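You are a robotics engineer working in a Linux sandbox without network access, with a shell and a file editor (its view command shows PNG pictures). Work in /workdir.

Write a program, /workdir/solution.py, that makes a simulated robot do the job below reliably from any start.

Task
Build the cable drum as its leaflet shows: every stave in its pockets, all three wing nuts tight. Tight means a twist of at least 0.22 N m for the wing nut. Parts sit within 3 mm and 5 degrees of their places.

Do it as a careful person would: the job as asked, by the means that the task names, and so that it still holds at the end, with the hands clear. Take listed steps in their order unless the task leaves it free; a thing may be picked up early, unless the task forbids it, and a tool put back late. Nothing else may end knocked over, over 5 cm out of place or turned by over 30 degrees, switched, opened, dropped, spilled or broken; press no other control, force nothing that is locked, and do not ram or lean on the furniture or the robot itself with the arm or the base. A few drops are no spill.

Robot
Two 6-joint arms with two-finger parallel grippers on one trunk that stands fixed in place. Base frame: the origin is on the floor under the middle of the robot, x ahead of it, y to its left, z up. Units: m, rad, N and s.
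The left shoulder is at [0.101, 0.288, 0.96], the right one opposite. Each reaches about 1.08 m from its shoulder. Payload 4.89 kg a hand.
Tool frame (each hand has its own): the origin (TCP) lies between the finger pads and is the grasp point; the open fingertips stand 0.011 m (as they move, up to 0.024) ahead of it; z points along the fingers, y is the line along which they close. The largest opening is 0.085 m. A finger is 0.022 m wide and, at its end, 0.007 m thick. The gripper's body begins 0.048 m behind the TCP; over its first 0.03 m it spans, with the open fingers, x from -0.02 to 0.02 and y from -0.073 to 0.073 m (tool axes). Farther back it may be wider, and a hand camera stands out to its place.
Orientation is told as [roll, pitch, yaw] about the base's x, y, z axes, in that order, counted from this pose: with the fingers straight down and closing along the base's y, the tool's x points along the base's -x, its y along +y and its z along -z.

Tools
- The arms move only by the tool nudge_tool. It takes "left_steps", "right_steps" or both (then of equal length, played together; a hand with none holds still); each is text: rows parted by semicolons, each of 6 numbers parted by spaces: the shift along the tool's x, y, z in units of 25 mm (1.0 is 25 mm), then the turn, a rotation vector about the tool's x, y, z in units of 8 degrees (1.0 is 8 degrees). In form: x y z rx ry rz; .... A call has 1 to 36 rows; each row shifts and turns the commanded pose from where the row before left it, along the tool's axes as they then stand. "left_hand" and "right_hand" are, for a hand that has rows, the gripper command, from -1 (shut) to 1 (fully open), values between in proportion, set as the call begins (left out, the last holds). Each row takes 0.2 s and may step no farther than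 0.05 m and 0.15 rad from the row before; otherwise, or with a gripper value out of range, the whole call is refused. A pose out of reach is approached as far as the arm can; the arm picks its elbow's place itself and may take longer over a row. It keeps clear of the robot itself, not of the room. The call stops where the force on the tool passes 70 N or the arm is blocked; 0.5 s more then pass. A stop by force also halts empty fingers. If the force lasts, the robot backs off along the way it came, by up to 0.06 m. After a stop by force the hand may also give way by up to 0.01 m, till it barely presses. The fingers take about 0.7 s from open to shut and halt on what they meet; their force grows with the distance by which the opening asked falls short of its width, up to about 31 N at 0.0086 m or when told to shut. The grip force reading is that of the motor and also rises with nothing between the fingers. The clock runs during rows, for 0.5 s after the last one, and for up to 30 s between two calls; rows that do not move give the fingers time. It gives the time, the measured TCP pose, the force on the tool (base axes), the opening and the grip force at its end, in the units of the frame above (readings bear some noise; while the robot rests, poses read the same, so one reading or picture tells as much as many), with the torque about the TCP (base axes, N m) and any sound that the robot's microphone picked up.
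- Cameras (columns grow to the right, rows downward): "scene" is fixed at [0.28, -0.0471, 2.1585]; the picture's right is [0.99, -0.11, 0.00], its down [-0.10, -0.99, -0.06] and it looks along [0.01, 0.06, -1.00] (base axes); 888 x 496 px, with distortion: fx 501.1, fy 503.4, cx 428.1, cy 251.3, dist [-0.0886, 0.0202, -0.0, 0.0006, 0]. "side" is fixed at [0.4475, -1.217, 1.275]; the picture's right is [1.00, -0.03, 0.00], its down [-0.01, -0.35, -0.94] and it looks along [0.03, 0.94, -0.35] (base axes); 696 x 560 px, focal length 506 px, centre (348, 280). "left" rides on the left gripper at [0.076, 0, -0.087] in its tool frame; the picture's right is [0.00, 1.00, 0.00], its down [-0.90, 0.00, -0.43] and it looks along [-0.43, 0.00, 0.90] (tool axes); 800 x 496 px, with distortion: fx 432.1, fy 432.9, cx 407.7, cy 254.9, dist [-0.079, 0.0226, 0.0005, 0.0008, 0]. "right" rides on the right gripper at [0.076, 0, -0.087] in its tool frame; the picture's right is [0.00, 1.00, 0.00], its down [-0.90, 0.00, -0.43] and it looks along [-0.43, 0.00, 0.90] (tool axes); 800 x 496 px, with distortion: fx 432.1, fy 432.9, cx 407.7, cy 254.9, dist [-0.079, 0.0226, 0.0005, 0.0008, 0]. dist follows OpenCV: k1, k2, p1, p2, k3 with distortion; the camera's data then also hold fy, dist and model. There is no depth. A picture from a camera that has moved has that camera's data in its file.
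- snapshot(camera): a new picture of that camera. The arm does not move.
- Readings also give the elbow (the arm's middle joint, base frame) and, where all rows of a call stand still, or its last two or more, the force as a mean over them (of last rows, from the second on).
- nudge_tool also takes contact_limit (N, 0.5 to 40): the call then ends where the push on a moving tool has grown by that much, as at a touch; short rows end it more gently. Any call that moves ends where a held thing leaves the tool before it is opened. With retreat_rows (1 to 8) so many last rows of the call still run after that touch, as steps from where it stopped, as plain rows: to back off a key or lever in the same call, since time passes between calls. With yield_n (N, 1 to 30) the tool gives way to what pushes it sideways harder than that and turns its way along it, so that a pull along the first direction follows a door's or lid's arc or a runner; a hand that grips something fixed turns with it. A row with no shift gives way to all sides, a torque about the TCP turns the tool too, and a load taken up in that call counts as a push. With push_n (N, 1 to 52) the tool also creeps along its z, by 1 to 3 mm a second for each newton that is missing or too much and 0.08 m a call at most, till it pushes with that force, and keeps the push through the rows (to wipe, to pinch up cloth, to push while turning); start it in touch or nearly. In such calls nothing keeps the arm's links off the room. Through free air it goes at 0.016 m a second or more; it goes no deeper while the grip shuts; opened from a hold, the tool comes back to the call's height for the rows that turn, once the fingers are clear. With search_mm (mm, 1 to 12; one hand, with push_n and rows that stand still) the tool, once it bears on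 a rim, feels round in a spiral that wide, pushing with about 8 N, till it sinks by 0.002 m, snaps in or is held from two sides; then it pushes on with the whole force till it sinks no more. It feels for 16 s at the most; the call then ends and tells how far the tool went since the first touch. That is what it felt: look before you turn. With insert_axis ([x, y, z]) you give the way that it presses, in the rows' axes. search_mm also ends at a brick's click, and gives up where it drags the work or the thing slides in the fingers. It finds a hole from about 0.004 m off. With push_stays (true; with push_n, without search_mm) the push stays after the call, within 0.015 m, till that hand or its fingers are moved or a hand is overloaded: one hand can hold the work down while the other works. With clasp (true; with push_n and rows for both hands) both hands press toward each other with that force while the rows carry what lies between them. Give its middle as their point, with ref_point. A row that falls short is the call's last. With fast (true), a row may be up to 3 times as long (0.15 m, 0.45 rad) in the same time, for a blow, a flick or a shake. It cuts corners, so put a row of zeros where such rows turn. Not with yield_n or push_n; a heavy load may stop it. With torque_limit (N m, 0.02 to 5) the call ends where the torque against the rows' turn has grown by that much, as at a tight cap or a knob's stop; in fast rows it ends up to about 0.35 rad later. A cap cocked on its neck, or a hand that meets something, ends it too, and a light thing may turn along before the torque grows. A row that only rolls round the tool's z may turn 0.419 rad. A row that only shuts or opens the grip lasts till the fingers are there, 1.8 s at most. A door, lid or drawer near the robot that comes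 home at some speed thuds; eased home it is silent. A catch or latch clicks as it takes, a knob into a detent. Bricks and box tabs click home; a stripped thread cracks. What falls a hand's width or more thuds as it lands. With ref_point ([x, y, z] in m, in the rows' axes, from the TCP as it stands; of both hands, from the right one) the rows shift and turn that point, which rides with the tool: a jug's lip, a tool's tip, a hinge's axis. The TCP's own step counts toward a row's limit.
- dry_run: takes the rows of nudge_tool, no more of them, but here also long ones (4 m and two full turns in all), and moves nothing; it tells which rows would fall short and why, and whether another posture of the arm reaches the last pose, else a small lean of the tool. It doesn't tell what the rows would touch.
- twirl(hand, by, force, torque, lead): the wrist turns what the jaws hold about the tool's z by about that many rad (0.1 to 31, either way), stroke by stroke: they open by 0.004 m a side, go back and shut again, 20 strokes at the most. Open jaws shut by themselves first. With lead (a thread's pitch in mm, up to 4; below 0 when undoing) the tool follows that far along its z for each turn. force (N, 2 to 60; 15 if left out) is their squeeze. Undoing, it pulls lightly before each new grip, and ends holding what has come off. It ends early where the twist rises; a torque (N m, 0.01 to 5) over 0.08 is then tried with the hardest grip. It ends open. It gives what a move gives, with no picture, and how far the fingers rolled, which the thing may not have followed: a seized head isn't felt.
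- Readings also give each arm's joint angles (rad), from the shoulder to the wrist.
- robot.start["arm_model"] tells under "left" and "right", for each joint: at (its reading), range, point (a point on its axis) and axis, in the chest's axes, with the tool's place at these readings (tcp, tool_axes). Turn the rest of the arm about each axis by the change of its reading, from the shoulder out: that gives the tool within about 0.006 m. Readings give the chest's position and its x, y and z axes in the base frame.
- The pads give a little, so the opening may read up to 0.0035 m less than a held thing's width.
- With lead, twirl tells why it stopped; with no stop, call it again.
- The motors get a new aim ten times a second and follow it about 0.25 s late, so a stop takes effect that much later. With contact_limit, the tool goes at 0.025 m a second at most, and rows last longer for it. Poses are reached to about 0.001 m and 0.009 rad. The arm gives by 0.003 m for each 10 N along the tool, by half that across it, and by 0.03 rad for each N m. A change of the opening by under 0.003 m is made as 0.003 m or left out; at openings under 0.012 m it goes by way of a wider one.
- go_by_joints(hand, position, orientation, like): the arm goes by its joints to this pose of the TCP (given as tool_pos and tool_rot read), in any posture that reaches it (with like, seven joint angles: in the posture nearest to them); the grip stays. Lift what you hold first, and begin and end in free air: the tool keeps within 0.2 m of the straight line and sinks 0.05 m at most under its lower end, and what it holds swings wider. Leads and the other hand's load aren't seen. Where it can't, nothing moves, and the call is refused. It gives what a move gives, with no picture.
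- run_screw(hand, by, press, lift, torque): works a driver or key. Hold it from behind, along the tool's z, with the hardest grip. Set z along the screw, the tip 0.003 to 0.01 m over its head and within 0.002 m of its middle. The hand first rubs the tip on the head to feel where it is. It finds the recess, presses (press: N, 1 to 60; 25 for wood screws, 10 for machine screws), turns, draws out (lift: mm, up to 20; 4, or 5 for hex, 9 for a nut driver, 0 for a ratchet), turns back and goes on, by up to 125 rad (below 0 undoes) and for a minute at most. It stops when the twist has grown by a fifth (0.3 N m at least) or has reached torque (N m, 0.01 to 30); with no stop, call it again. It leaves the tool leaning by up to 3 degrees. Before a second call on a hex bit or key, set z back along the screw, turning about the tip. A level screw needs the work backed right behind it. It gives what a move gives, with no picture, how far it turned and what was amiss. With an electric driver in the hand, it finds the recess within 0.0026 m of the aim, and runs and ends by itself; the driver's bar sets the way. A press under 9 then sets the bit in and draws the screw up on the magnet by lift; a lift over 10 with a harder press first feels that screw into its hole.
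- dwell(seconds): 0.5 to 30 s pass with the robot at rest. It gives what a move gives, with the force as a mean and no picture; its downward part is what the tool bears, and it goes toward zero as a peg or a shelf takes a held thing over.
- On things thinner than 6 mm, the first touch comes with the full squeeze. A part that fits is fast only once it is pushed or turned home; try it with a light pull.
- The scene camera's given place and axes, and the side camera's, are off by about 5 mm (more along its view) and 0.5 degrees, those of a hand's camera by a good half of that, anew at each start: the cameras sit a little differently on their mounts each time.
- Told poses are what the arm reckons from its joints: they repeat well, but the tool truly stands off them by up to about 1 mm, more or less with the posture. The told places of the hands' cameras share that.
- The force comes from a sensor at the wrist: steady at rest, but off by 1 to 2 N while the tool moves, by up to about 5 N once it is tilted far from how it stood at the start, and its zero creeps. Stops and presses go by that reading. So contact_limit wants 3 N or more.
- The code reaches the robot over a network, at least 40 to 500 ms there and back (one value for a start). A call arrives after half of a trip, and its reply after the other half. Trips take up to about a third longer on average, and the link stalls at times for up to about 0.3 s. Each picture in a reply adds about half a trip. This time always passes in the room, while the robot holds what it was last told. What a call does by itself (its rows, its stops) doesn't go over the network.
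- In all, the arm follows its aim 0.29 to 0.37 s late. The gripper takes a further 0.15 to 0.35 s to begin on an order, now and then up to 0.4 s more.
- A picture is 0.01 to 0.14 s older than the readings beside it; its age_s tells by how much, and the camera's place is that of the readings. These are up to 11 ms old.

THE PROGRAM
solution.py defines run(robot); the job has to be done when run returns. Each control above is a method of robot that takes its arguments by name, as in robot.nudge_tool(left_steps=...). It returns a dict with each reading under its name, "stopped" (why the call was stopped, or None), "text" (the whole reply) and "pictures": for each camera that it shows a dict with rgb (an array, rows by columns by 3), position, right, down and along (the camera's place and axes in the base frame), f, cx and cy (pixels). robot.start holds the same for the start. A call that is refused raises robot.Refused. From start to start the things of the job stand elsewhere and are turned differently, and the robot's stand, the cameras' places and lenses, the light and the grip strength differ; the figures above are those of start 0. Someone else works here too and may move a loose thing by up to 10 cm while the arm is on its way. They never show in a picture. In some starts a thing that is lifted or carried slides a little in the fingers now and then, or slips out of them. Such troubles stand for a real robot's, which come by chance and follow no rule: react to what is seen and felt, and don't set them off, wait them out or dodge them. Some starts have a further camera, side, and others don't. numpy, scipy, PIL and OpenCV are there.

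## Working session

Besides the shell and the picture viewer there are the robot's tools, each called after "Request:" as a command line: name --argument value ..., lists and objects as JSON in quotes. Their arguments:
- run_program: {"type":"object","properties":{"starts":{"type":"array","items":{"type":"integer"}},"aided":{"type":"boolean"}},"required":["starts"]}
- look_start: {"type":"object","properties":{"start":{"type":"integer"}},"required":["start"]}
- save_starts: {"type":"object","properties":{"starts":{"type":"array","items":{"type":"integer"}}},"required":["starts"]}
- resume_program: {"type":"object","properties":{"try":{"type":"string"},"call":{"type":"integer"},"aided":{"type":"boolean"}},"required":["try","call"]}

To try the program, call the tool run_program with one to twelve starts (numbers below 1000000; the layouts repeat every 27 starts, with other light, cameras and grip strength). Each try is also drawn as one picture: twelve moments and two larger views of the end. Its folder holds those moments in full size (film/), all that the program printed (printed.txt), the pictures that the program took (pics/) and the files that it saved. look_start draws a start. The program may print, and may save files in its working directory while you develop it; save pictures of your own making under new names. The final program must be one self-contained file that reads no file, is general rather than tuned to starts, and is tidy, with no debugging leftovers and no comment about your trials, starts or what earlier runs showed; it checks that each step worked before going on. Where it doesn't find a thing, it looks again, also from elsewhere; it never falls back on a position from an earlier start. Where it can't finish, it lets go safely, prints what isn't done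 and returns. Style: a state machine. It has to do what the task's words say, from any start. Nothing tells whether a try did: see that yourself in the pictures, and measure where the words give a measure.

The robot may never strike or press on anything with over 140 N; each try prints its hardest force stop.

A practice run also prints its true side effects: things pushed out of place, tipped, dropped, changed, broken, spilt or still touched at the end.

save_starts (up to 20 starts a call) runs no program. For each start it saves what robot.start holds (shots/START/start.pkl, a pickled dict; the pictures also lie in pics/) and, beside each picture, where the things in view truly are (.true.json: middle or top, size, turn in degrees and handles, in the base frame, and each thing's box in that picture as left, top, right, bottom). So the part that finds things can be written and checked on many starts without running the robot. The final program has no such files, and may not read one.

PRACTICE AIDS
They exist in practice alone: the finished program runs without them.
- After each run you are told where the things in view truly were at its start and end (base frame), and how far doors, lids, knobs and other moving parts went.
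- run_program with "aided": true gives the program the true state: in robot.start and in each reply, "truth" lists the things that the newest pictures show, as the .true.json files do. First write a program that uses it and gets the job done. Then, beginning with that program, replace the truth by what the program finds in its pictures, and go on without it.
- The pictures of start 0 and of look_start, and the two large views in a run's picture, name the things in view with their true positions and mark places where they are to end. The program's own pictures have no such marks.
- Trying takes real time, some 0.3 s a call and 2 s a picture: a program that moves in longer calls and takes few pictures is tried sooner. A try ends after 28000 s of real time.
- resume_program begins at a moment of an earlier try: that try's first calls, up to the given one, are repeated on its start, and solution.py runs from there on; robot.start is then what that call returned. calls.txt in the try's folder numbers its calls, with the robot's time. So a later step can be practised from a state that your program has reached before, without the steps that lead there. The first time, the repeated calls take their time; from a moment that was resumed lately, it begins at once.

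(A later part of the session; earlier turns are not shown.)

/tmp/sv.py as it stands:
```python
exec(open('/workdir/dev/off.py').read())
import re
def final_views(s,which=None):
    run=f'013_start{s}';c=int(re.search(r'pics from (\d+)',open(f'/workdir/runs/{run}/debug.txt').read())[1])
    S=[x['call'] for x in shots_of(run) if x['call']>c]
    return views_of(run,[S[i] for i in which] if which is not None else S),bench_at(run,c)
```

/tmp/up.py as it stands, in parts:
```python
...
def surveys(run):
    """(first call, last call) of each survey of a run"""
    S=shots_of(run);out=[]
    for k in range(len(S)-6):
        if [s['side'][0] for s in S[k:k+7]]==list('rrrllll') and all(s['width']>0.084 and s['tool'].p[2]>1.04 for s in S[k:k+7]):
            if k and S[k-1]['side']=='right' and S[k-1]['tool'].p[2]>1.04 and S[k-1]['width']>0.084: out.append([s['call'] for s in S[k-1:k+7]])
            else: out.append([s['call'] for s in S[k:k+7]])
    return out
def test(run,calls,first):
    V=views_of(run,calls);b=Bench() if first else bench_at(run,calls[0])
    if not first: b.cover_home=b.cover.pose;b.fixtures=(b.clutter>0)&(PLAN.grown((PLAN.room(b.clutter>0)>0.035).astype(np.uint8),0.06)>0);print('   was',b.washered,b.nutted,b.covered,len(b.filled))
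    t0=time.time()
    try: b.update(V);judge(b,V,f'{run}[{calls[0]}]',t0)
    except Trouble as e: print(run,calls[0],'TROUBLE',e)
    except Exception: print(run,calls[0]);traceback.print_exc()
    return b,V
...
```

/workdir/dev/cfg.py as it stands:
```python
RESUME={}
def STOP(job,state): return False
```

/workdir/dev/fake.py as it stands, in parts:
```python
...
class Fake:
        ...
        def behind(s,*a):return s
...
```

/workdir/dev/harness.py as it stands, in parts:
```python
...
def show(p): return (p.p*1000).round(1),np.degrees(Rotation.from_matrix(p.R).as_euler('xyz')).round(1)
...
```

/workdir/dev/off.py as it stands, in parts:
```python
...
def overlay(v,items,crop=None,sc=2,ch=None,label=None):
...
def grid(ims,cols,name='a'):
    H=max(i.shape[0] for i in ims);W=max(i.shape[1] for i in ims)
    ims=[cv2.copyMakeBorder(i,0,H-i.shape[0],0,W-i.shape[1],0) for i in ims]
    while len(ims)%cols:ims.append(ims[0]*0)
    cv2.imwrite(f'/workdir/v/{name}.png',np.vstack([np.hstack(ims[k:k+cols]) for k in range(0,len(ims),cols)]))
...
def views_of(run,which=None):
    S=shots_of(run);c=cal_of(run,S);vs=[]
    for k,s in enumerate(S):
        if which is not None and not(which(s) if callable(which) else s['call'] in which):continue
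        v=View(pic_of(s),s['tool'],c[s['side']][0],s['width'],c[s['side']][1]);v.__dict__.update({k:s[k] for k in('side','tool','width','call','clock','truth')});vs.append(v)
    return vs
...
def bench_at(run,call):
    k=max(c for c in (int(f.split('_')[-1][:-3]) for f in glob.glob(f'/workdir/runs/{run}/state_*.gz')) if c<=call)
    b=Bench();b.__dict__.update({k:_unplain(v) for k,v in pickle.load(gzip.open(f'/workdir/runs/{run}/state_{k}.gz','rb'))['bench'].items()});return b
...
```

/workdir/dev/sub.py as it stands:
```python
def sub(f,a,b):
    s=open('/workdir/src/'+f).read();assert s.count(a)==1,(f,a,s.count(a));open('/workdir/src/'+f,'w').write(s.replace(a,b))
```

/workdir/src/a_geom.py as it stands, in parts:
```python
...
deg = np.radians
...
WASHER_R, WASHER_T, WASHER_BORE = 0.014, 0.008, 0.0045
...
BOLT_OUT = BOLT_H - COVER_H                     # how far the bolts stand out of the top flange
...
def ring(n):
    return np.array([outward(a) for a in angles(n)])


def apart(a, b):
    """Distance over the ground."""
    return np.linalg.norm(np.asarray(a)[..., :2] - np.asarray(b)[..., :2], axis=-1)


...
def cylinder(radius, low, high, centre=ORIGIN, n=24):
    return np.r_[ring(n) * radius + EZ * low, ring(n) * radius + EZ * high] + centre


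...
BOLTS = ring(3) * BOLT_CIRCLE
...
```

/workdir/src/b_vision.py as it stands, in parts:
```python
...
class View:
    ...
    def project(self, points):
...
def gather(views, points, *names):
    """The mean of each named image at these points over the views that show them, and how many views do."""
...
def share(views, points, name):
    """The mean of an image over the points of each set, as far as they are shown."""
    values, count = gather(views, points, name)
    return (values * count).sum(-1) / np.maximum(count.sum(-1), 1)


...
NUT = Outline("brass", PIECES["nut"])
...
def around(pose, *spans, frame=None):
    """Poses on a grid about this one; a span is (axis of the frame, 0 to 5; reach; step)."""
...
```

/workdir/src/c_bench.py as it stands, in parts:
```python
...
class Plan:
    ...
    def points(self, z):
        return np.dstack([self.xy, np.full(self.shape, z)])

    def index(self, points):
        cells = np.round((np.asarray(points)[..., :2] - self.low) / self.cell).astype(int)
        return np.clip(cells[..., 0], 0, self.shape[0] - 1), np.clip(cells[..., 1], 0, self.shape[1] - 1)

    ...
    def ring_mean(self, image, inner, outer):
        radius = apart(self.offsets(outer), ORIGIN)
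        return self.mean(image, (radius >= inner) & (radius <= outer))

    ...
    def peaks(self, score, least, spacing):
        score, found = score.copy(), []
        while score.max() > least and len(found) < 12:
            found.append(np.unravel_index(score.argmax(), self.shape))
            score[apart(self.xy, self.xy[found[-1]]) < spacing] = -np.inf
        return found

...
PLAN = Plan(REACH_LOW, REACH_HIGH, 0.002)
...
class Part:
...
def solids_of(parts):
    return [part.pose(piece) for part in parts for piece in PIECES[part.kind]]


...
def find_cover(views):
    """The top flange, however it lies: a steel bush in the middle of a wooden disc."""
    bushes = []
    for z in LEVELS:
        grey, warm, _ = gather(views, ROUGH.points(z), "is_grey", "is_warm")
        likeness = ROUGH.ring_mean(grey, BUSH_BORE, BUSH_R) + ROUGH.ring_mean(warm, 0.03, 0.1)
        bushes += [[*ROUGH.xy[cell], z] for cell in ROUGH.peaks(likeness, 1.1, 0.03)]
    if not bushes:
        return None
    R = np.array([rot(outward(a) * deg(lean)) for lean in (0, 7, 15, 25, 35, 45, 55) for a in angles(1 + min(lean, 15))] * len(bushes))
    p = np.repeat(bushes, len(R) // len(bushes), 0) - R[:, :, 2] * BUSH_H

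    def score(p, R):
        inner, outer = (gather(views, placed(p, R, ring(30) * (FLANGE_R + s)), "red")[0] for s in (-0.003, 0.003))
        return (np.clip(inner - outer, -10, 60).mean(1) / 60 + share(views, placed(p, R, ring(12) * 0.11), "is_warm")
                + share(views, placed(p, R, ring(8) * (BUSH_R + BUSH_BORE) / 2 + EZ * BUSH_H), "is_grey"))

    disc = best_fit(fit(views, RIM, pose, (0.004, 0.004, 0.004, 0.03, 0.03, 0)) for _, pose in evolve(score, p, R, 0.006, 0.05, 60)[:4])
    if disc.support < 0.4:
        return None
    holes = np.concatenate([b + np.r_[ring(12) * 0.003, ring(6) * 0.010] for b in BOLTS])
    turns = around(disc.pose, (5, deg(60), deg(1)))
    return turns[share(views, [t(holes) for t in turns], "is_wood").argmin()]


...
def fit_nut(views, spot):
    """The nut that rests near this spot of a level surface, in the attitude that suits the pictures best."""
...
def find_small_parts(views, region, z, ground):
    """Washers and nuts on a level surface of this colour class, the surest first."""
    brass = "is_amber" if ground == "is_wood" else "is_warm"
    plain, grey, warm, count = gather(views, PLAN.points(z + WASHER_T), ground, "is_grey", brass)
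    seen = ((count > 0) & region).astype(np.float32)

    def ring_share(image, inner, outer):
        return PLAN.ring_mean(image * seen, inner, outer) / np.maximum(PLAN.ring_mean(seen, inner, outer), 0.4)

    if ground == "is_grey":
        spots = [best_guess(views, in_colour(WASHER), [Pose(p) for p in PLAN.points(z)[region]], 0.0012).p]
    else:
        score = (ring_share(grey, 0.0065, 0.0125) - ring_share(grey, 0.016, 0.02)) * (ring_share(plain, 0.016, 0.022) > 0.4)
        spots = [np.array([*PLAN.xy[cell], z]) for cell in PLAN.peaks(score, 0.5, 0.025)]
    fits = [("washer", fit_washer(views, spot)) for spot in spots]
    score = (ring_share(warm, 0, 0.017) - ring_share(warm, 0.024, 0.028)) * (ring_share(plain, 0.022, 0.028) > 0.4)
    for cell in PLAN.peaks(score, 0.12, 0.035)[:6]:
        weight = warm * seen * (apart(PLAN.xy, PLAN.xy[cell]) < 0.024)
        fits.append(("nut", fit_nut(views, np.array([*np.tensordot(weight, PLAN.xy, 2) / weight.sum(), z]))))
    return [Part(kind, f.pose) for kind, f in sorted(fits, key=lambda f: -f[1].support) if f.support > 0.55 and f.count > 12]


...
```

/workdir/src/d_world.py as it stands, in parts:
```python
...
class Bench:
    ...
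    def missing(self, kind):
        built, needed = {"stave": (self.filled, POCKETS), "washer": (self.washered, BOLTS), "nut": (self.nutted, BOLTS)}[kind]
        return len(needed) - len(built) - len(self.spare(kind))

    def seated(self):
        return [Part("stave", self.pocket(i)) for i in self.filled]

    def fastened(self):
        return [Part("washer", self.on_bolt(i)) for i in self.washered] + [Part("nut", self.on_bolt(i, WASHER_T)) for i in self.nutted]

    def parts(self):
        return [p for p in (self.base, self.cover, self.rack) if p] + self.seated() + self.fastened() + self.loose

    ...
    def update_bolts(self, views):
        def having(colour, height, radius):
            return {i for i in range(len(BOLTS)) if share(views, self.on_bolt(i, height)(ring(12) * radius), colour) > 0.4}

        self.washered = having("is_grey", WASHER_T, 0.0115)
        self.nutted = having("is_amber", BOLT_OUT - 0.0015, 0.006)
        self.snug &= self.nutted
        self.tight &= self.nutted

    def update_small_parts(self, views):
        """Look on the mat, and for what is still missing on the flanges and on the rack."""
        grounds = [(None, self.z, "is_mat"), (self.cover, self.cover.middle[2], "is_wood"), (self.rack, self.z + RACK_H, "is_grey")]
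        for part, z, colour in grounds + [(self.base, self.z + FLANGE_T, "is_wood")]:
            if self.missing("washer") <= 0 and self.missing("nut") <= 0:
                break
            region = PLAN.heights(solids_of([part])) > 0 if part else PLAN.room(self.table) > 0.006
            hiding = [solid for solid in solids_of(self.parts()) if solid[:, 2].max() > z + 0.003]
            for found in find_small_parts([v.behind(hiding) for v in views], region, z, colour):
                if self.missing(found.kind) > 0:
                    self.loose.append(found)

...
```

```bash
cd /workdir && cat > /tmp/e.py <<'EOF'
exec(open('/workdir/dev/sub.py').read())
sub('c_bench.py',"""    holes = np.concatenate([b + np.r_[ring(12) * 0.003, ring(6) * 0.010] for b in BOLTS])
    turns = around(disc.pose, (5, deg(60), deg(1)))
    return turns[share(views, [t(holes) for t in turns], "is_wood").argmin()]
""","""    hole_bolt_washer = np.r_[cylinder(0.0035, 0, BOLT_OUT - 0.003, n=12), cylinder(WASHER_R - 0.001, 0.001, WASHER_T, n=12)]
    marks = np.concatenate([b + hole_bolt_washer for b in BOLTS])
    turns = around(disc.pose, (5, deg(60), deg(0.5)))
    return turns[share(views, [t(marks) for t in turns], "is_wood").argmin()]
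""")
sub('d_world.py',"""        self.washered = having("is_grey", WASHER_T, 0.0115)
        self.nutted = having("is_amber", BOLT_OUT - 0.0015, 0.006)
""","""        self.nutted = having("is_amber", BOLT_OUT - 0.0015, 0.006)
        self.washered = having("is_grey", WASHER_T, 0.0115) | self.nutted
""")
sub('d_world.py',"""                if self.missing(found.kind) > 0:
""","""                if self.missing(found.kind) > 0 and all(apart(found.middle, p.middle) > 0.015 for p in self.fastened()):
""")
EOF
python3 /tmp/e.py; export OMP_NUM_THREADS=1; (python3 /tmp/up.py 012_start3:later 012_start8:later 012_start10:later > /tmp/o1.txt 2>&1 &  python3 /tmp/up.py 012_start11:later 012_start12:later 012_start5:later 013_start13 012_start4 012_start7 > /tmp/o2.txt 2>&1; wait); cat /tmp/o1.txt /tmp/o2.txt
```

```text
   was set() set() True 9
012_start3[188] 14s filled 9 cov True set() set() [0, 3, 1] 
     nut at [757. 251. 748.] err [ 85.2 -33.1  -1.9] tilt 90/0 yaw 6 
     MISSED wing nut [0.672, 0.284, 0.75] 0 
     MISSED wing nut [0.867, 0.117, 0.748] 90
   was set() set() True 9
012_start3[206] 12s filled 9 cov True set() set() [0, 3, 2] 
     nut at [757. 251. 748.] err [ 84.8 -33.   -1.9] tilt 90/0 yaw 7 
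     MISSED wing nut [0.672, 0.284, 0.75] 0
   was {0, 1, 2} {0} True 9
012_start3[348] 14s filled 9 cov True {0, 1, 2} {0} [0, 0, 1] 
     washer at [697.   3. 858.] err [-3.  -1.4 -0.5] tilt 0/0 yaw 0 
     nut at [782.  21. 872.] err [-1.7 -0.5  0. ] tilt 0/0 yaw -39 
     nut at [745. 251. 748.] err [-121.7  133.5   -0.2] tilt 97/90 yaw -26 
     MISSED wing nut [0.867, 0.117, 0.748] 90
   was {0, 1, 2} {0} True 9
012_start3[366] 9s filled 9 cov True {0, 1, 2} {0} [0, 0, 2] 
     nut at [782.  21. 872.] err [-1.7 -0.5  0. ] tilt 0/0 yaw -39 
     nut at [746. 251. 748.] err [-121.   134.3   -0.2] tilt 97/90 yaw -29
   was {0, 1, 2} {0} True 9
012_start3[386] 13s filled 9 cov True {0, 1, 2} {0} [0, 0, 1] 
     washer at [697.   3. 858.] err [-3.2 -1.2 -0.5] tilt 0/0 yaw 0 
     nut at [782.  20. 872.] err [-1.8 -0.9  0. ] tilt 0/0 yaw -40 
     nut at [746. 250. 748.] err [-121.   133.4   -0.2] tilt 97/90 yaw -30 
     MISSED wing nut [0.867, 0.117, 0.748] 90
   was set() set() False 0
012_start8[38] 11s filled 0 cov False set() set() [9, 3, 3] 
     nut at [654.  14. 750.] err [ -20.3 -237.4    0.1] tilt 0/0 yaw -3 
     washer at [1051.  292.  744.] err [-2.2 -3.  -0.4] tilt 0/0 yaw 0
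   was {0, 1} set() True 9
012_start8[312] 12s filled 9 cov True {0, 1} set() [0, 1, 1] 
     MISSED wing nut [0.674, 0.251, 0.75] 0
   was {0, 1, 2} {0} True 9
012_start8[419] 14s filled 9 cov True {0, 1, 2} {0} [0, 0, 1] 
     nut at [801.  16. 872.] err [ 128.  -234.6  122.1] tilt 0/0 yaw -52 
     MISSED wing nut [0.673, 0.251, 0.75] 0
   was {0, 1, 2} {0} True 9
012_start8[437] 12s filled 9 cov True {0, 1, 2} {0} [0, 0, 1] 
     nut at [801.  17. 872.] err [ 127.6 -234.2  122.1] tilt 0/0 yaw -52 
     MISSED wing nut [0.673, 0.251, 0.75] 0
   was {0, 1, 2} {0, 1} True 9
012_start8[508] 10s filled 9 cov True {0, 1, 2} {0, 1} [0, 0, 1] 
     nut at [798.  19. 872.] err [ 84.7 -20.3   0.1] tilt 0/0 yaw 37 
     nut at [713.  38. 872.] err [-0.1 -0.6  0.1] tilt 0/0 yaw 37
   was set() set() False 0
012_start10[30] 11s filled 0 cov False set() set() [9, 3, 3] 
     nut at [947. 387. 748.] err [227.2  46.   -0.4] tilt 90/90 yaw 12
   was {0, 1, 2} set() True 9
012_start10[257] 9s filled 9 cov True {0, 1, 2} set() [0, 0, 3] 
     nut at [946. 386. 748.] err [225.8  45.   -0.4] tilt 90/90 yaw 14 
     nut at [636. 260. 747.] err [0.6 0.1 0.2] tilt 97/119 yaw -4
   was {0, 1, 2} {0} True 9
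012_start10[349] 10s filled 9 cov True {0, 1, 2} {0} [0, 0, 2] 
     nut at [750.  48. 872.] err [-0.9  0.6 -0.5] tilt 0/0 yaw 88 
     nut at [948. 387. 748.] err [227.8  46.3  -0.4] tilt 90/90 yaw 11
   was {0, 1, 2} {0} True 9
012_start10[367] 9s filled 9 cov True {0, 1, 2} {0} [0, 0, 2] 
     nut at [751.  48. 872.] err [ 0.   0.6 -0.5] tilt 0/0 yaw 87 
     nut at [947. 386. 748.] err [227.3  45.   -0.4] tilt 90/90 yaw 11
   was {0, 1, 2} {0} True 9
012_start10[385] 9s filled 9 cov True {0, 1, 2} {0} [0, 0, 2] 
     nut at [751.  48. 872.] err [-0.5  0.6 -0.5] tilt 0/0 yaw 88 
     nut at [947. 387. 748.] err [227.4  46.2  -0.4] tilt 90/90 yaw 11
   was set() set() False 3
012_start11[82] 15s filled 3 cov False set() set() [5, 3, 3] 
     nut at [645. 330. 747.] err [-32.1 -94.4  -0.8] tilt 90/90 yaw -50 
     nut at [678. 425. 746.] err [ 0.5  0.7 -2.4] tilt 118/90 yaw -1 
     MISSED drum stave [0.876, 0.407, 0.796] 0
   was set() set() False 9
012_start11[259] 9s filled 9 cov False set() set() [0, 3, 3] 
     nut at [645. 330. 747.] err [-31.7 -93.9  -0.8] tilt 90/90 yaw -50
   was {0, 1, 2} {0} True 9
012_start11[446] 9s filled 9 cov True {0, 1, 2} {0} [0, 0, 2] 
     nut at [816.  43. 871.] err [ 139.4 -382.3  121.1] tilt 0/0 yaw 75
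   was set() set() False 1
012_start12[120] 14s filled 1 cov False set() set() [7, 3, 3] 
     nut at [755. 444. 748.] err [104.5 211.   -1.9] tilt 90/0 yaw -71 
     MISSED drum stave [0.875, 0.407, 0.796] 0
   was set() set() False 5
012_start12[249] 10s filled 5 cov False set() set() [4, 3, 3] 
     nut at [755. 445. 748.] err [104.7 211.6  -1.9] tilt 90/0 yaw -71
   was set() set() False 5
012_start5[184] 11s filled 5 cov False set() set() [4, 3, 3] 
     nut at [707. 331. 748.] err [47.2 55.8  0. ] tilt 90/90 yaw -73
   was set() set() True 9
012_start5[282] 9s filled 9 cov True set() set() [0, 3, 3] 
     nut at [708. 331. 748.] err [47.8 56.   0. ] tilt 90/90 yaw -74
   was set() set() True 9
012_start5[305] 10s filled 9 cov True set() set() [0, 3, 3] 
     nut at [707. 331. 748.] err [47.3 56.1  0. ] tilt 90/90 yaw -74
013_start13[3] 10s filled 0 cov False set() set() [9, 3, 3] 
     nut at [782.  93. 748.] err [129.1 -39.8  -0.1] tilt 90/90 yaw -63
   was set() set() False 0
013_start13[66] 14s filled 0 cov False set() set() [9, 3, 3] 
     nut at [636. 326. 746.] err [ 1.   0.2 -1.8] tilt 118/90 yaw -0 
     nut at [651. 249. 747.] err [ 4.  72.3 -2.5] tilt 97/0 yaw 14
   was set() set() False 0
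013_start13[84] 13s filled 0 cov False set() set() [9, 3, 3] 
     nut at [650. 250. 747.] err [ 3.  73.4 -2.5] tilt 97/0 yaw 15
   was set() set() False 2
013_start13[161] 26s filled 2 cov False set() set() [7, 3, 2] 
     nut at [ 679. -124.  747.] err [ 1.4  0.8 -3.5] tilt 97/72 yaw -5 
     nut at [650. 251. 747.] err [-220.6  -11.5  -22.5] tilt 97/90 yaw -81 
     MISSED wing nut [0.871, 0.262, 0.77] 90
   was set() set() False 2
013_start13[177] 28s filled 2 cov False set() set() [7, 2, 1] 
     nut at [651. 249. 747.] err [-219.7  -13.   -22.5] tilt 97/90 yaw -83 
     MISSED thick washer [0.853, 0.25, 0.766] 0 
     MISSED wing nut [0.871, 0.262, 0.77] 90 
     MISSED wing nut [0.678, -0.125, 0.751] 72
012_start4[3] 10s filled 0 cov False set() set() [9, 3, 3] 
     nut at [738. 285. 748.] err [103.2 -29.8  -0.1] tilt 97/90 yaw 32
   was set() set() False 0
012_start4[120] 11s filled 0 cov False set() set() [9, 3, 3]
   was set() set() False 1
012_start4[244] 10s filled 1 cov False set() set() [8, 3, 3]
012_start7[3] 9s filled 0 cov False set() set() [9, 3, 3] 
     nut at [712. 119. 748.] err [-18.6 -56.2  -0.1] tilt 90/90 yaw 37
   was set() set() False 0
012_start7[71] 10s filled 0 cov False set() set() [9, 3, 3] 
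     nut at [642. 312. 750.] err [ 24.9 110.9   1.6] tilt 0/90 yaw -59
   was set() set() False 0
012_start7[108] 9s filled 0 cov False set() set() [9, 3, 3] 
     nut at [641. 313. 750.] err [ 24.4 111.9   1.6] tilt 0/90 yaw -59
   was set() set() False 0
012_start7[141] 10s filled 0 cov False set() set() [9, 3, 3] 
     nut at [642. 312. 750.] err [ 25.  111.1   1.6] tilt 0/90 yaw -58
   was set() set() False 0
012_start7[182] 8s filled 0 cov False set() set() [9, 3, 3] 
     nut at [641. 313. 750.] err [ 24.2 112.2   1.6] tilt 0/90 yaw -59
```

```bash
cd /workdir && cat > /tmp/t3.py <<'EOF'
exec(open('/tmp/up.py').read().split("if __name__")[0])
ims=[]
for run,c0,p in [('012_start3',188,(0.672,0.284,0.75)),('012_start8',312,(0.674,0.251,0.75)),('013_start13',66,(0.65,0.25,0.75)),('012_start11',82,(0.876,0.407,0.8)),('012_start12',120,(0.875,0.407,0.8))]:
    calls=[c for c in surveys(run) if c[0]==c0][0];V=views_of(run,calls)
    for v in V[-4:]:
        q=v.project(np.array(p));s=60 if p[2]<0.79 else 90
        if 0<q[0]<800 and 0<q[1]<496: ims.append(overlay(v,[],(q[0]-s,q[1]-s,q[0]+s,q[1]+s),sc=120/s,label=f'{run} {v.call}'))
        else: ims.append(np.zeros((240,240,3),np.uint8))
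grid(ims,4)
EOF
OMP_NUM_THREADS=1 python3 /tmp/t3.py
```

```text
(no output)
```

View /workdir/v/a.png

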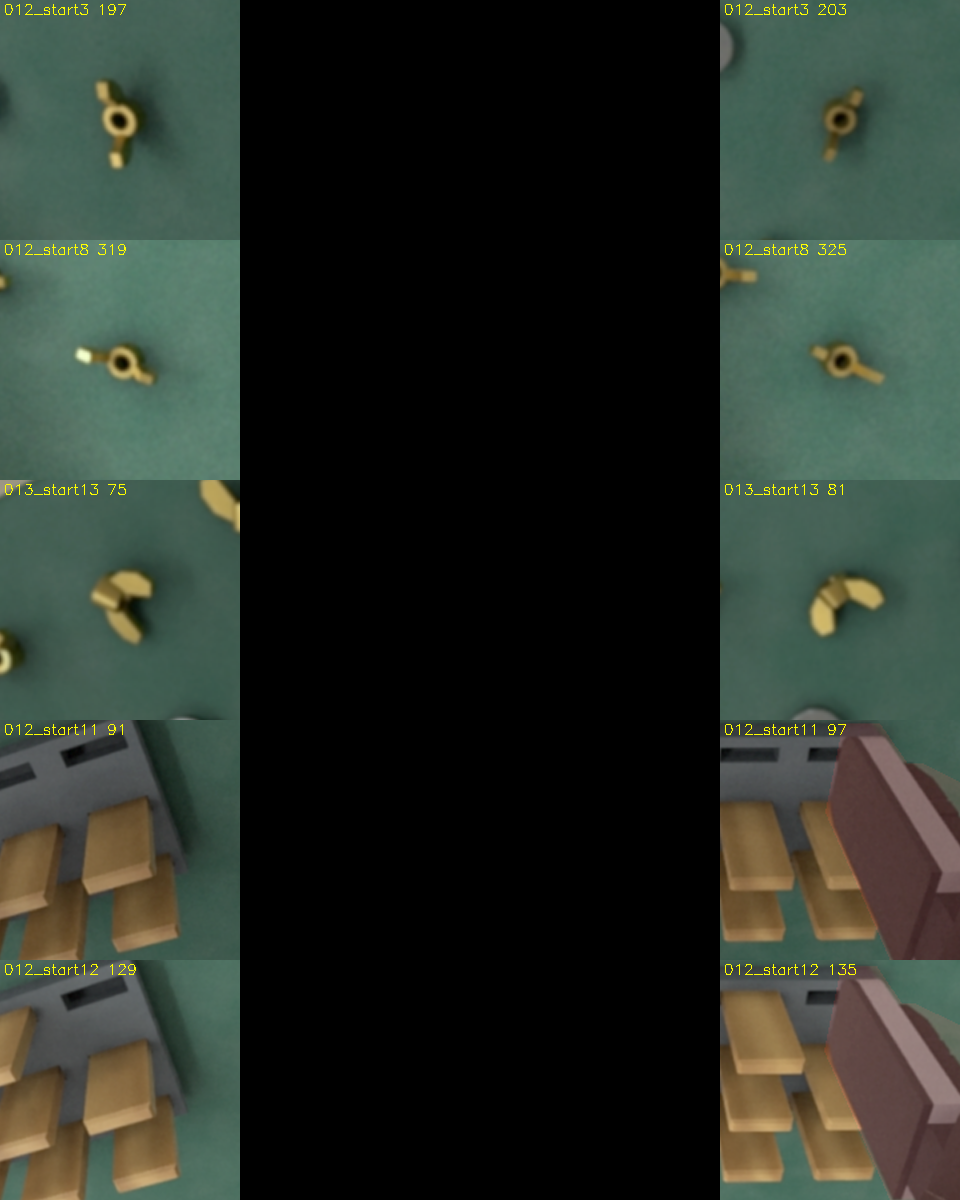

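```bash
cd /workdir && cat > /tmp/t4.py <<'EOF'
exec(open('/tmp/up.py').read().split("if __name__")[0])
ims=[]
for run,c0,p in [('012_start3',188,(0.672,0.284,0.74)),('012_start8',312,(0.674,0.251,0.74)),('012_start3',348,(0.867,0.117,0.74))]:
    calls=[c for c in surveys(run) if c[0]==c0][0];V=views_of(run,calls);p=np.array(p)
    b=bench_at(run,c0);z=b.z;p[2]=z
    hiding=[s for s in solids_of([b.base,b.cover,b.rack]+b.seated()) if s[:,2].max()>z+0.003]
    V=[v.behind(hiding) for v in V]
    plain, grey, warm, count = gather(V, PLAN.points(z + WASHER_T), 'is_mat', "is_grey", 'is_warm')
    seen=(count>0).astype(np.float32)
    rs=lambda image,inner,outer: PLAN.ring_mean(image * seen, inner, outer) / np.maximum(PLAN.ring_mean(seen, inner, outer), 0.4)
    c=PLAN.index(p);print(run,'count',count[c],'warm in',rs(warm,0,0.017)[c],'out',rs(warm,0.024,0.028)[c],'plain',rs(plain,0.022,0.028)[c])
    f=fit_nut(V,p);print(show(f.pose),f.support,f.count)
    for v in V:
        q=v.project(p);s=40
        if 0<q[0]<800 and 0<q[1]<496:
            ims.append(overlay(v,[(NUT,f.pose)],(q[0]-s,q[1]-s,q[0]+s,q[1]+s),sc=3,label=f'{run} {v.call}'));ims.append(overlay(v,[],(q[0]-s,q[1]-s,q[0]+s,q[1]+s),sc=3,ch='brass'))
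grid(ims,4)
EOF
OMP_NUM_THREADS=1 python3 /tmp/t4.py
```

```text
012_start3 count 2.0 warm in 0.5064779 out 0.002183394 plain 0.9909139
(array([671.36, 282.42, 739.54]), array([  0.  ,   0.  , 158.19])) 0.9285714285714286 26
012_start8 count 2.0 warm in 0.43479747 out 0.0035067473 plain 0.9852526
(array([674.67, 251.94, 739.62]), array([ 0.  ,  0.  , 69.24])) 0.9615384615384616 25
012_start3 count 1.0 warm in 0.79748124 out 0.056261413 plain 0.88170016
(array([866.72, 126.13, 748.14]), array([90.  ,  0.  , -6.35])) 0.625 10
```

View /workdir/v/a.png

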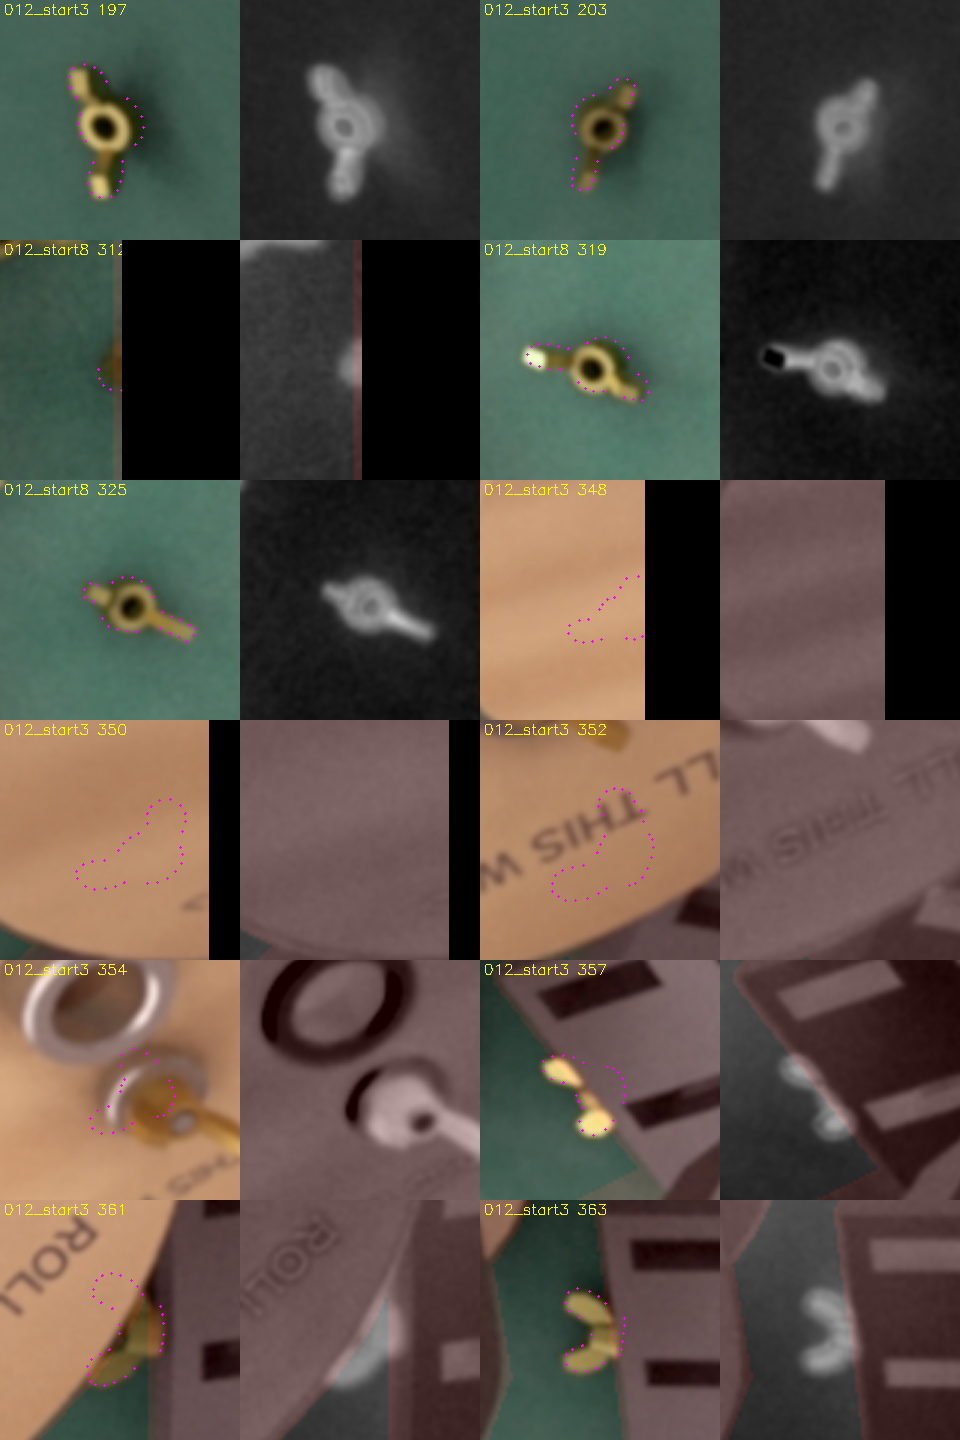

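```bash
cd /workdir && cat > /tmp/t5.py <<'EOF'
exec(open('/tmp/up.py').read().split("if __name__")[0])
_fn=fit_nut
def fit_nut(views,spot):
    f=_fn(views,spot);print('   cand',(spot*1000).round(),'sup %.2f'%f.support,f.count);return f
ims=[]
for run,c0 in [('012_start3',188),('012_start8',312)]:
    calls=[c for c in surveys(run) if c[0]==c0][0];b,V=test(run,calls,False)
    hiding=[s for s in solids_of(b.parts()) if s[:,2].max()>b.z+0.003]
    plain,grey,warm,count=gather([v.behind(hiding) for v in V],PLAN.points(b.z+WASHER_T),'is_mat','is_grey','is_warm')
    im=np.dstack([grey,plain*0.6,warm])*255;im[~b.table]*=0.4;ims.append(im.astype(np.uint8)[::-1,::-1])
grid(ims,1)
EOF
OMP_NUM_THREADS=1 python3 /tmp/t5.py
```

```text
   was set() set() True 9
   cand [867. 113. 740.] sup 0.65 11
   cand [ 729. -398.  740.] sup 0.32 7
   cand [757. 252. 740.] sup 0.94 31
   cand [ 728. -309.  740.] sup 0.30 8
   cand [ 894. -400.  740.] sup 0.25 6
   cand [ 896. -310.  740.] sup 0.27 8
   cand [853. 132. 761.] sup 0.38 10
   cand [653.  31. 755.] sup 0.00 0
   cand [715.  86. 755.] sup 0.00 0
   cand [682.  84. 755.] sup 0.00 0
012_start3[188] 12s filled 9 cov True set() set() [0, 3, 1] 
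     nut at [757. 251. 748.] err [ 85.2 -33.1  -1.9] tilt 90/0 yaw 6 
     MISSED wing nut [0.672, 0.284, 0.75] 0 
     MISSED wing nut [0.867, 0.117, 0.748] 90
   was {0, 1} set() True 9
   cand [ 729. -310.  740.] sup 0.31 8
   cand [ 730. -402.  740.] sup 0.28 7
   cand [706. 351. 740.] sup 0.94 30
   cand [ 900. -404.  740.] sup 0.42 8
   cand [ 900. -311.  740.] sup 0.25 6
   cand [ 766. -310.  740.] sup 0.32 7
   cand [736. 107. 755.] sup 0.00 0
   cand [690.  81. 755.] sup 0.00 0
012_start8[312] 11s filled 9 cov True {0, 1} set() [0, 1, 1] 
     MISSED wing nut [0.674, 0.251, 0.75] 0
```

View /workdir/v/a.png

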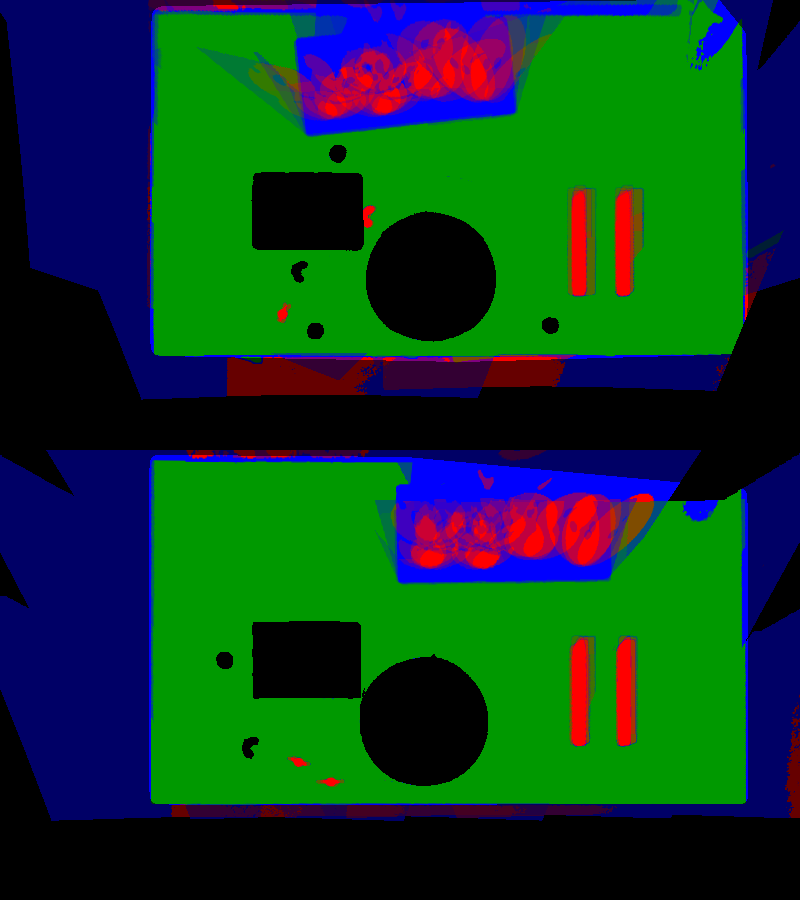

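```bash
cd /workdir && cat > /tmp/e.py <<'EOF'
exec(open('/workdir/dev/sub.py').read())
sub('c_bench.py',"""    score = (ring_share(warm, 0, 0.017) - ring_share(warm, 0.024, 0.028)) * (ring_share(plain, 0.022, 0.028) > 0.4)
    for cell in PLAN.peaks(score, 0.12, 0.035)[:6]:
""","""    inside, outside = ring_share(warm, 0, 0.017), ring_share(warm, 0.024, 0.028)
    stands_out = (inside > outside + 0.12) & (ring_share(plain, 0.022, 0.028) > 0.4) & (seen > 0)
    for cell in PLAN.peaks(stands_out * (4 + inside - 3 * outside), 0, 0.035):
""")
EOF
python3 /tmp/e.py; export OMP_NUM_THREADS=1; (python3 /tmp/up.py 012_start3:1 012_start8:2 012_start8:3 012_start3:3 > /tmp/o1.txt 2>&1 &  python3 /tmp/up.py 012_start11:0 012_start12:0 013_start14:0  013_start15:0 013_start16:0 > /tmp/o2.txt 2>&1; wait); cat /tmp/o1.txt /tmp/o2.txt; python3 dev/build.py dev/cfg.py
```

```text
   was set() set() True 9
012_start3[188] 19s filled 9 cov True set() set() [0, 3, 2] 
     nut at [757. 251. 748.] err [ 85.2 -33.1  -1.9] tilt 90/0 yaw 6 
     MISSED wing nut [0.867, 0.117, 0.748] 90
   was {0, 1} set() True 9
012_start8[312] 13s filled 9 cov True {0, 1} set() [0, 1, 3] 
     nut at [635. 187. 750.] err [-38.6 -63.9   0.1] tilt 0/0 yaw 20
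   was {0, 1, 2} {0} True 9
012_start8[419] 14s filled 9 cov True {0, 1, 2} {0} [0, 0, 2] 
     nut at [801.  16. 872.] err [ 128.  -234.6  122.1] tilt 0/0 yaw -52
   was {0, 1, 2} {0} True 9
012_start3[348] 19s filled 9 cov True {0, 1, 2} {0} [0, 0, 1] 
     washer at [697.   3. 858.] err [-3.  -1.4 -0.5] tilt 0/0 yaw 0 
     nut at [782.  21. 872.] err [-1.7 -0.5  0. ] tilt 0/0 yaw -39 
     nut at [745. 251. 748.] err [-121.7  133.5   -0.2] tilt 97/90 yaw -26 
     MISSED wing nut [0.867, 0.117, 0.748] 90
012_start11[3] 9s filled 0 cov False set() set() [9, 3, 3] 
     nut at [645. 329. 749.] err [-32.3 -95.3   0.6] tilt 90/90 yaw -49
012_start12[2] 11s filled 0 cov False set() set() [9, 3, 3] 
     nut at [755. 446. 747.] err [ 38.2 233.8  -0.5] tilt 90/90 yaw 5
013_start14[2] 10s filled 0 cov False set() set() [9, 3, 3] 
     nut at [644. 324. 748.] err [20.7 80.5  0.3] tilt 90/90 yaw 10
013_start15[3] 12s filled 0 cov False set() set() [9, 3, 3] 
     nut at [641. 336. 749.] err [-71.7 145.6   1.1] tilt 90/90 yaw 16
013_start16[3] 11s filled 0 cov False set() set() [9, 3, 3] 
     nut at [690. 432. 748.] err [ 20.2 188.7  -0.5] tilt 90/90 yaw -61
2049 lines
```

Request:
run_program --starts '[21,22,23,24]' --aided true

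```text
start 21: the program ran to its end; ended at 1729 s after 746 calls; force stops 0; side effects: none; picture: runs/014_start21/film.png
truly, at the start (base frame, m): bolted drum flange middle [0.849, -0.075, 0.806], turned 95.0 degrees; bushed drum flange middle [0.81, -0.355, 0.783], turned -90.0 degrees; drum stave middle [0.82, 0.163, 0.796], turned -90.0 degrees; drum stave middle [0.82, 0.235, 0.796], turned -90.0 degrees; drum stave middle [0.82, 0.307, 0.796], turned -90.0 degrees; drum stave middle [0.875, 0.163, 0.796], turned -90.0 degrees; drum stave middle [0.875, 0.235, 0.796], turned -90.0 degrees; drum stave middle [0.875, 0.307, 0.796], turned -90.0 degrees; drum stave middle [0.93, 0.163, 0.796], turned -90.0 degrees; drum stave middle [0.93, 0.235, 0.796], turned -90.0 degrees; drum stave middle [0.93, 0.307, 0.796], turned -90.0 degrees; thick washer middle [0.985, 0.117, 0.744], turned 13.0 degrees; thick washer middle [0.707, 0.273, 0.744], turned 82.0 degrees; thick washer middle [0.766, 0.221, 0.744], turned -13.0 degrees; wing nut middle [0.684, 0.113, 0.748], turned -48.0 degrees; wing nut middle [0.64, -0.039, 0.748], turned 71.0 degrees
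truly, at the end (base frame, m): bolted drum flange middle [0.745, -0.01, 0.806], turned 64.0 degrees; bushed drum flange middle [0.746, -0.01, 0.854], turned -56.0 degrees; drum stave middle [0.813, -0.043, 0.797], turned -116.0 degrees; drum stave middle [0.777, -0.078, 0.797], turned 24.0 degrees; drum stave middle [0.725, -0.083, 0.797], turned -16.0 degrees; drum stave middle [0.74, 0.064, 0.797], turned 4.0 degrees; drum stave middle [0.789, 0.051, 0.797], turned -36.0 degrees; drum stave middle [0.819, 0.008, 0.797], turned -76.0 degrees; drum stave middle [0.684, -0.053, 0.797], turned -55.0 degrees; drum stave middle [0.671, -0.003, 0.797], turned -96.0 degrees; drum stave middle [0.693, 0.044, 0.797], turned -136.0 degrees; thick washer middle [0.75, -0.059, 0.858], turned 133.0 degrees; thick washer middle [0.787, 0.019, 0.858], turned 146.0 degrees; thick washer middle [0.7, 0.011, 0.858], turned 137.0 degrees; wing nut middle [0.644, 0.234, 0.748], turned -22.0 degrees; wing nut middle [0.639, -0.308, 0.748], turned 0.0 degrees
[41] STAGE: the nut has slipped
[342] PICK: the nut has slipped
[343] RECOVER: the nut has slipped
[474] STAGE: the nut is not where it was
[683] STAGE: the nut has slipped
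[746] Not done: 0 staves, 0 top flange, 0 washers and 3 nuts are not in place; 3 nuts are not tight.
t 1728.8 real 2773

start 22: the program ran to its end; ended at 1092 s after 486 calls; force stops 0; side effects: none; picture: runs/014_start22/film.png
truly, at the start (base frame, m): bolted drum flange middle [0.883, -0.057, 0.806], turned -86.0 degrees; bushed drum flange middle [0.81, -0.355, 0.783], turned -90.0 degrees; drum stave middle [0.82, 0.163, 0.796], turned -90.0 degrees; drum stave middle [0.82, 0.235, 0.796], turned -90.0 degrees; drum stave middle [0.82, 0.307, 0.796], turned -90.0 degrees; drum stave middle [0.875, 0.163, 0.796], turned -90.0 degrees; drum stave middle [0.875, 0.235, 0.796], turned -90.0 degrees; drum stave middle [0.875, 0.307, 0.796], turned -90.0 degrees; drum stave middle [0.93, 0.163, 0.796], turned -90.0 degrees; drum stave middle [0.93, 0.235, 0.796], turned -90.0 degrees; drum stave middle [0.93, 0.307, 0.796], turned -90.0 degrees; thick washer middle [0.713, 0.091, 0.744], turned 56.0 degrees; thick washer middle [0.68, 0.232, 0.744], turned 126.0 degrees; thick washer middle [1.049, 0.244, 0.744], turned -122.0 degrees; wing nut middle [0.749, 0.155, 0.748], turned -153.0 degrees; wing nut middle [0.641, 0.1, 0.748], turned -11.0 degrees
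truly, at the end (base frame, m): bolted drum flange middle [0.74, -0.012, 0.806], turned -73.0 degrees; bushed drum flange middle [0.741, -0.012, 0.854], turned -73.0 degrees; drum stave middle [0.815, -0.016, 0.797], turned -93.0 degrees; drum stave middle [0.795, -0.063, 0.797], turned -133.0 degrees; drum stave middle [0.75, -0.086, 0.797], turned -173.0 degrees; drum stave middle [0.707, 0.054, 0.797], turned 27.0 degrees; drum stave middle [0.757, 0.061, 0.797], turned -13.0 degrees; drum stave middle [0.8, 0.033, 0.797], turned -53.0 degrees; drum stave middle [0.699, -0.075, 0.797], turned 147.0 degrees; drum stave middle [0.669, -0.034, 0.797], turned -73.0 degrees; drum stave middle [0.672, 0.017, 0.797], turned -113.0 degrees; thick washer middle [0.704, 0.022, 0.858], turned -155.0 degrees; thick washer middle [0.789, 0.002, 0.858], turned 173.0 degrees; thick washer middle [0.73, -0.06, 0.858], turned -16.0 degrees; wing nut middle [0.788, 0.003, 0.872], turned 158.0 degrees; wing nut middle [0.704, 0.022, 0.872], turned 155.0 degrees
[486] The drum is built.
t 1091.4 real 2222

start 23: the program ran to its end; ended at 1598 s after 719 calls; force stops 0; side effects: none; picture: runs/014_start23/film.png
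truly, at the start (base frame, m): bolted drum flange middle [0.777, -0.063, 0.806], turned -1.0 degrees; bushed drum flange middle [0.81, -0.355, 0.783], turned -90.0 degrees; drum stave middle [0.82, 0.163, 0.796], turned -90.0 degrees; drum stave middle [0.82, 0.235, 0.796], turned -90.0 degrees; drum stave middle [0.82, 0.307, 0.796], turned -90.0 degrees; drum stave middle [0.875, 0.163, 0.796], turned -90.0 degrees; drum stave middle [0.875, 0.235, 0.796], turned -90.0 degrees; drum stave middle [0.875, 0.307, 0.796], turned -90.0 degrees; drum stave middle [0.93, 0.163, 0.796], turned -90.0 degrees; drum stave middle [0.93, 0.235, 0.796], turned -90.0 degrees; drum stave middle [0.93, 0.307, 0.796], turned -90.0 degrees; thick washer middle [0.944, 0.036, 0.744], turned 62.0 degrees; thick washer middle [1.021, 0.003, 0.744], turned -161.0 degrees; thick washer middle [0.767, 0.103, 0.744], turned -58.0 degrees; wing nut middle [0.657, 0.216, 0.748], turned -145.0 degrees; wing nut middle [0.691, 0.329, 0.748], turned -107.0 degrees
truly, at the end (base frame, m): bolted drum flange middle [0.743, -0.006, 0.806], turned 6.0 degrees; bushed drum flange middle [0.742, -0.006, 0.854], turned -114.0 degrees; drum stave middle [0.817, -0.012, 0.797], turned -94.0 degrees; drum stave middle [0.796, -0.059, 0.797], turned -134.0 degrees; drum stave middle [0.75, -0.081, 0.797], turned 6.0 degrees; drum stave middle [0.71, 0.061, 0.797], turned 25.0 degrees; drum stave middle [0.761, 0.067, 0.797], turned -14.0 degrees; drum stave middle [0.803, 0.037, 0.797], turned -54.0 degrees; drum stave middle [0.699, -0.068, 0.797], turned 145.0 degrees; drum stave middle [0.67, -0.026, 0.797], turned -74.0 degrees; drum stave middle [0.674, 0.025, 0.797], turned -114.0 degrees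; thick washer middle [0.702, -0.036, 0.858], turned -168.0 degrees; thick washer middle [0.789, -0.027, 0.858], turned 53.0 degrees; thick washer middle [0.738, 0.044, 0.858], turned 96.0 degrees; wing nut middle [0.738, 0.043, 0.872], turned -143.0 degrees; wing nut middle [0.702, -0.036, 0.872], turned -166.0 degrees
[27] PICK: the fingers missed the washer
[77] SET_STAVE: the stave has slipped
[98] PICK: the stave is not where it was
[119] PICK: the stave is not where it was
[138] PICK: the stave is not where it was
[159] PICK: the stave is not where it was
[548] CHOOSE: no nut is in sight and in reach
[564] CHOOSE: no nut is in sight and in reach
[582] CHOOSE: no nut is in sight and in reach
[598] CHOOSE: no nut is in sight and in reach
[616] CHOOSE: no nut is in sight and in reach
[632] CHOOSE: no nut is in sight and in reach
[650] CHOOSE: no nut is in sight and in reach
[666] CHOOSE: no nut is in sight and in reach
[684] CHOOSE: no nut is in sight and in reach
[700] CHOOSE: no nut is in sight and in reach
[718] CHOOSE: no nut is in sight and in reach
[719] Not done: 0 staves, 0 top flange, 0 washers and 1 nuts are not in place; 3 nuts are not tight.
t 1598.3 real 2966

start 24: the program ran to its end; ended at 1902 s after 951 calls; force stops 0; side effects: none; picture: runs/014_start24/film.png
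truly, at the start (base frame, m): bolted drum flange middle [0.865, -0.052, 0.806], turned -84.0 degrees; bushed drum flange middle [0.81, -0.355, 0.783], turned -90.0 degrees; drum stave middle [0.82, 0.163, 0.796], turned -90.0 degrees; drum stave middle [0.82, 0.235, 0.796], turned -90.0 degrees; drum stave middle [0.82, 0.307, 0.796], turned -90.0 degrees; drum stave middle [0.875, 0.163, 0.796], turned -90.0 degrees; drum stave middle [0.875, 0.235, 0.796], turned -90.0 degrees; drum stave middle [0.875, 0.307, 0.796], turned -90.0 degrees; drum stave middle [0.93, 0.163, 0.796], turned -90.0 degrees; drum stave middle [0.93, 0.235, 0.796], turned -90.0 degrees; drum stave middle [0.93, 0.307, 0.796], turned -90.0 degrees; thick washer middle [0.689, -0.032, 0.744], turned -163.0 degrees; thick washer middle [0.7, 0.133, 0.744], turned 42.0 degrees; thick washer middle [0.638, 0.348, 0.744], turned -165.0 degrees; wing nut middle [0.64, 0.137, 0.748], turned -63.0 degrees; wing nut middle [0.741, 0.408, 0.748], turned -157.0 degrees
truly, at the end (base frame, m): bolted drum flange middle [0.745, -0.004, 0.806], turned -72.0 degrees; bushed drum flange middle [0.745, -0.005, 0.854], turned -72.0 degrees; drum stave middle [0.82, -0.007, 0.797], turned -92.0 degrees; drum stave middle [0.801, -0.055, 0.797], turned -132.0 degrees; drum stave middle [0.755, -0.078, 0.797], turned -172.0 degrees; drum stave middle [0.71, 0.062, 0.797], turned 28.0 degrees; drum stave middle [0.762, 0.069, 0.797], turned -12.0 degrees; drum stave middle [0.706, -0.068, 0.797], turned 148.0 degrees; drum stave middle [0.674, -0.027, 0.797], turned -72.0 degrees; drum stave middle [0.676, 0.024, 0.797], turned -112.0 degrees; thick washer middle [0.708, 0.03, 0.858], turned -64.0 degrees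; thick washer middle [0.735, -0.052, 0.858], turned -35.0 degrees; thick washer middle [0.792, 0.011, 0.858], turned -139.0 degrees; wing nut middle [0.793, 0.011, 0.872], turned -142.0 degrees; wing nut middle [0.723, 0.412, 0.748], turned 67.0 degrees; wing nut middle [0.708, 0.029, 0.872], turned 35.0 degrees
[443] PICK: the fingers missed the nut
[561] PICK: stopped in row 1 (left hand): the held thing left the tool; the commanded pose is now the measured one
[686] STAGE: the nut is not where it was
[754] PICK: the nut is not where it was
[919] PICK: the fingers missed the nut
[951] Not done: 0 staves, 0 top flange, 0 washers and 1 nuts are not in place; 3 nuts are not tight.
t 1902.2 real 3383
```

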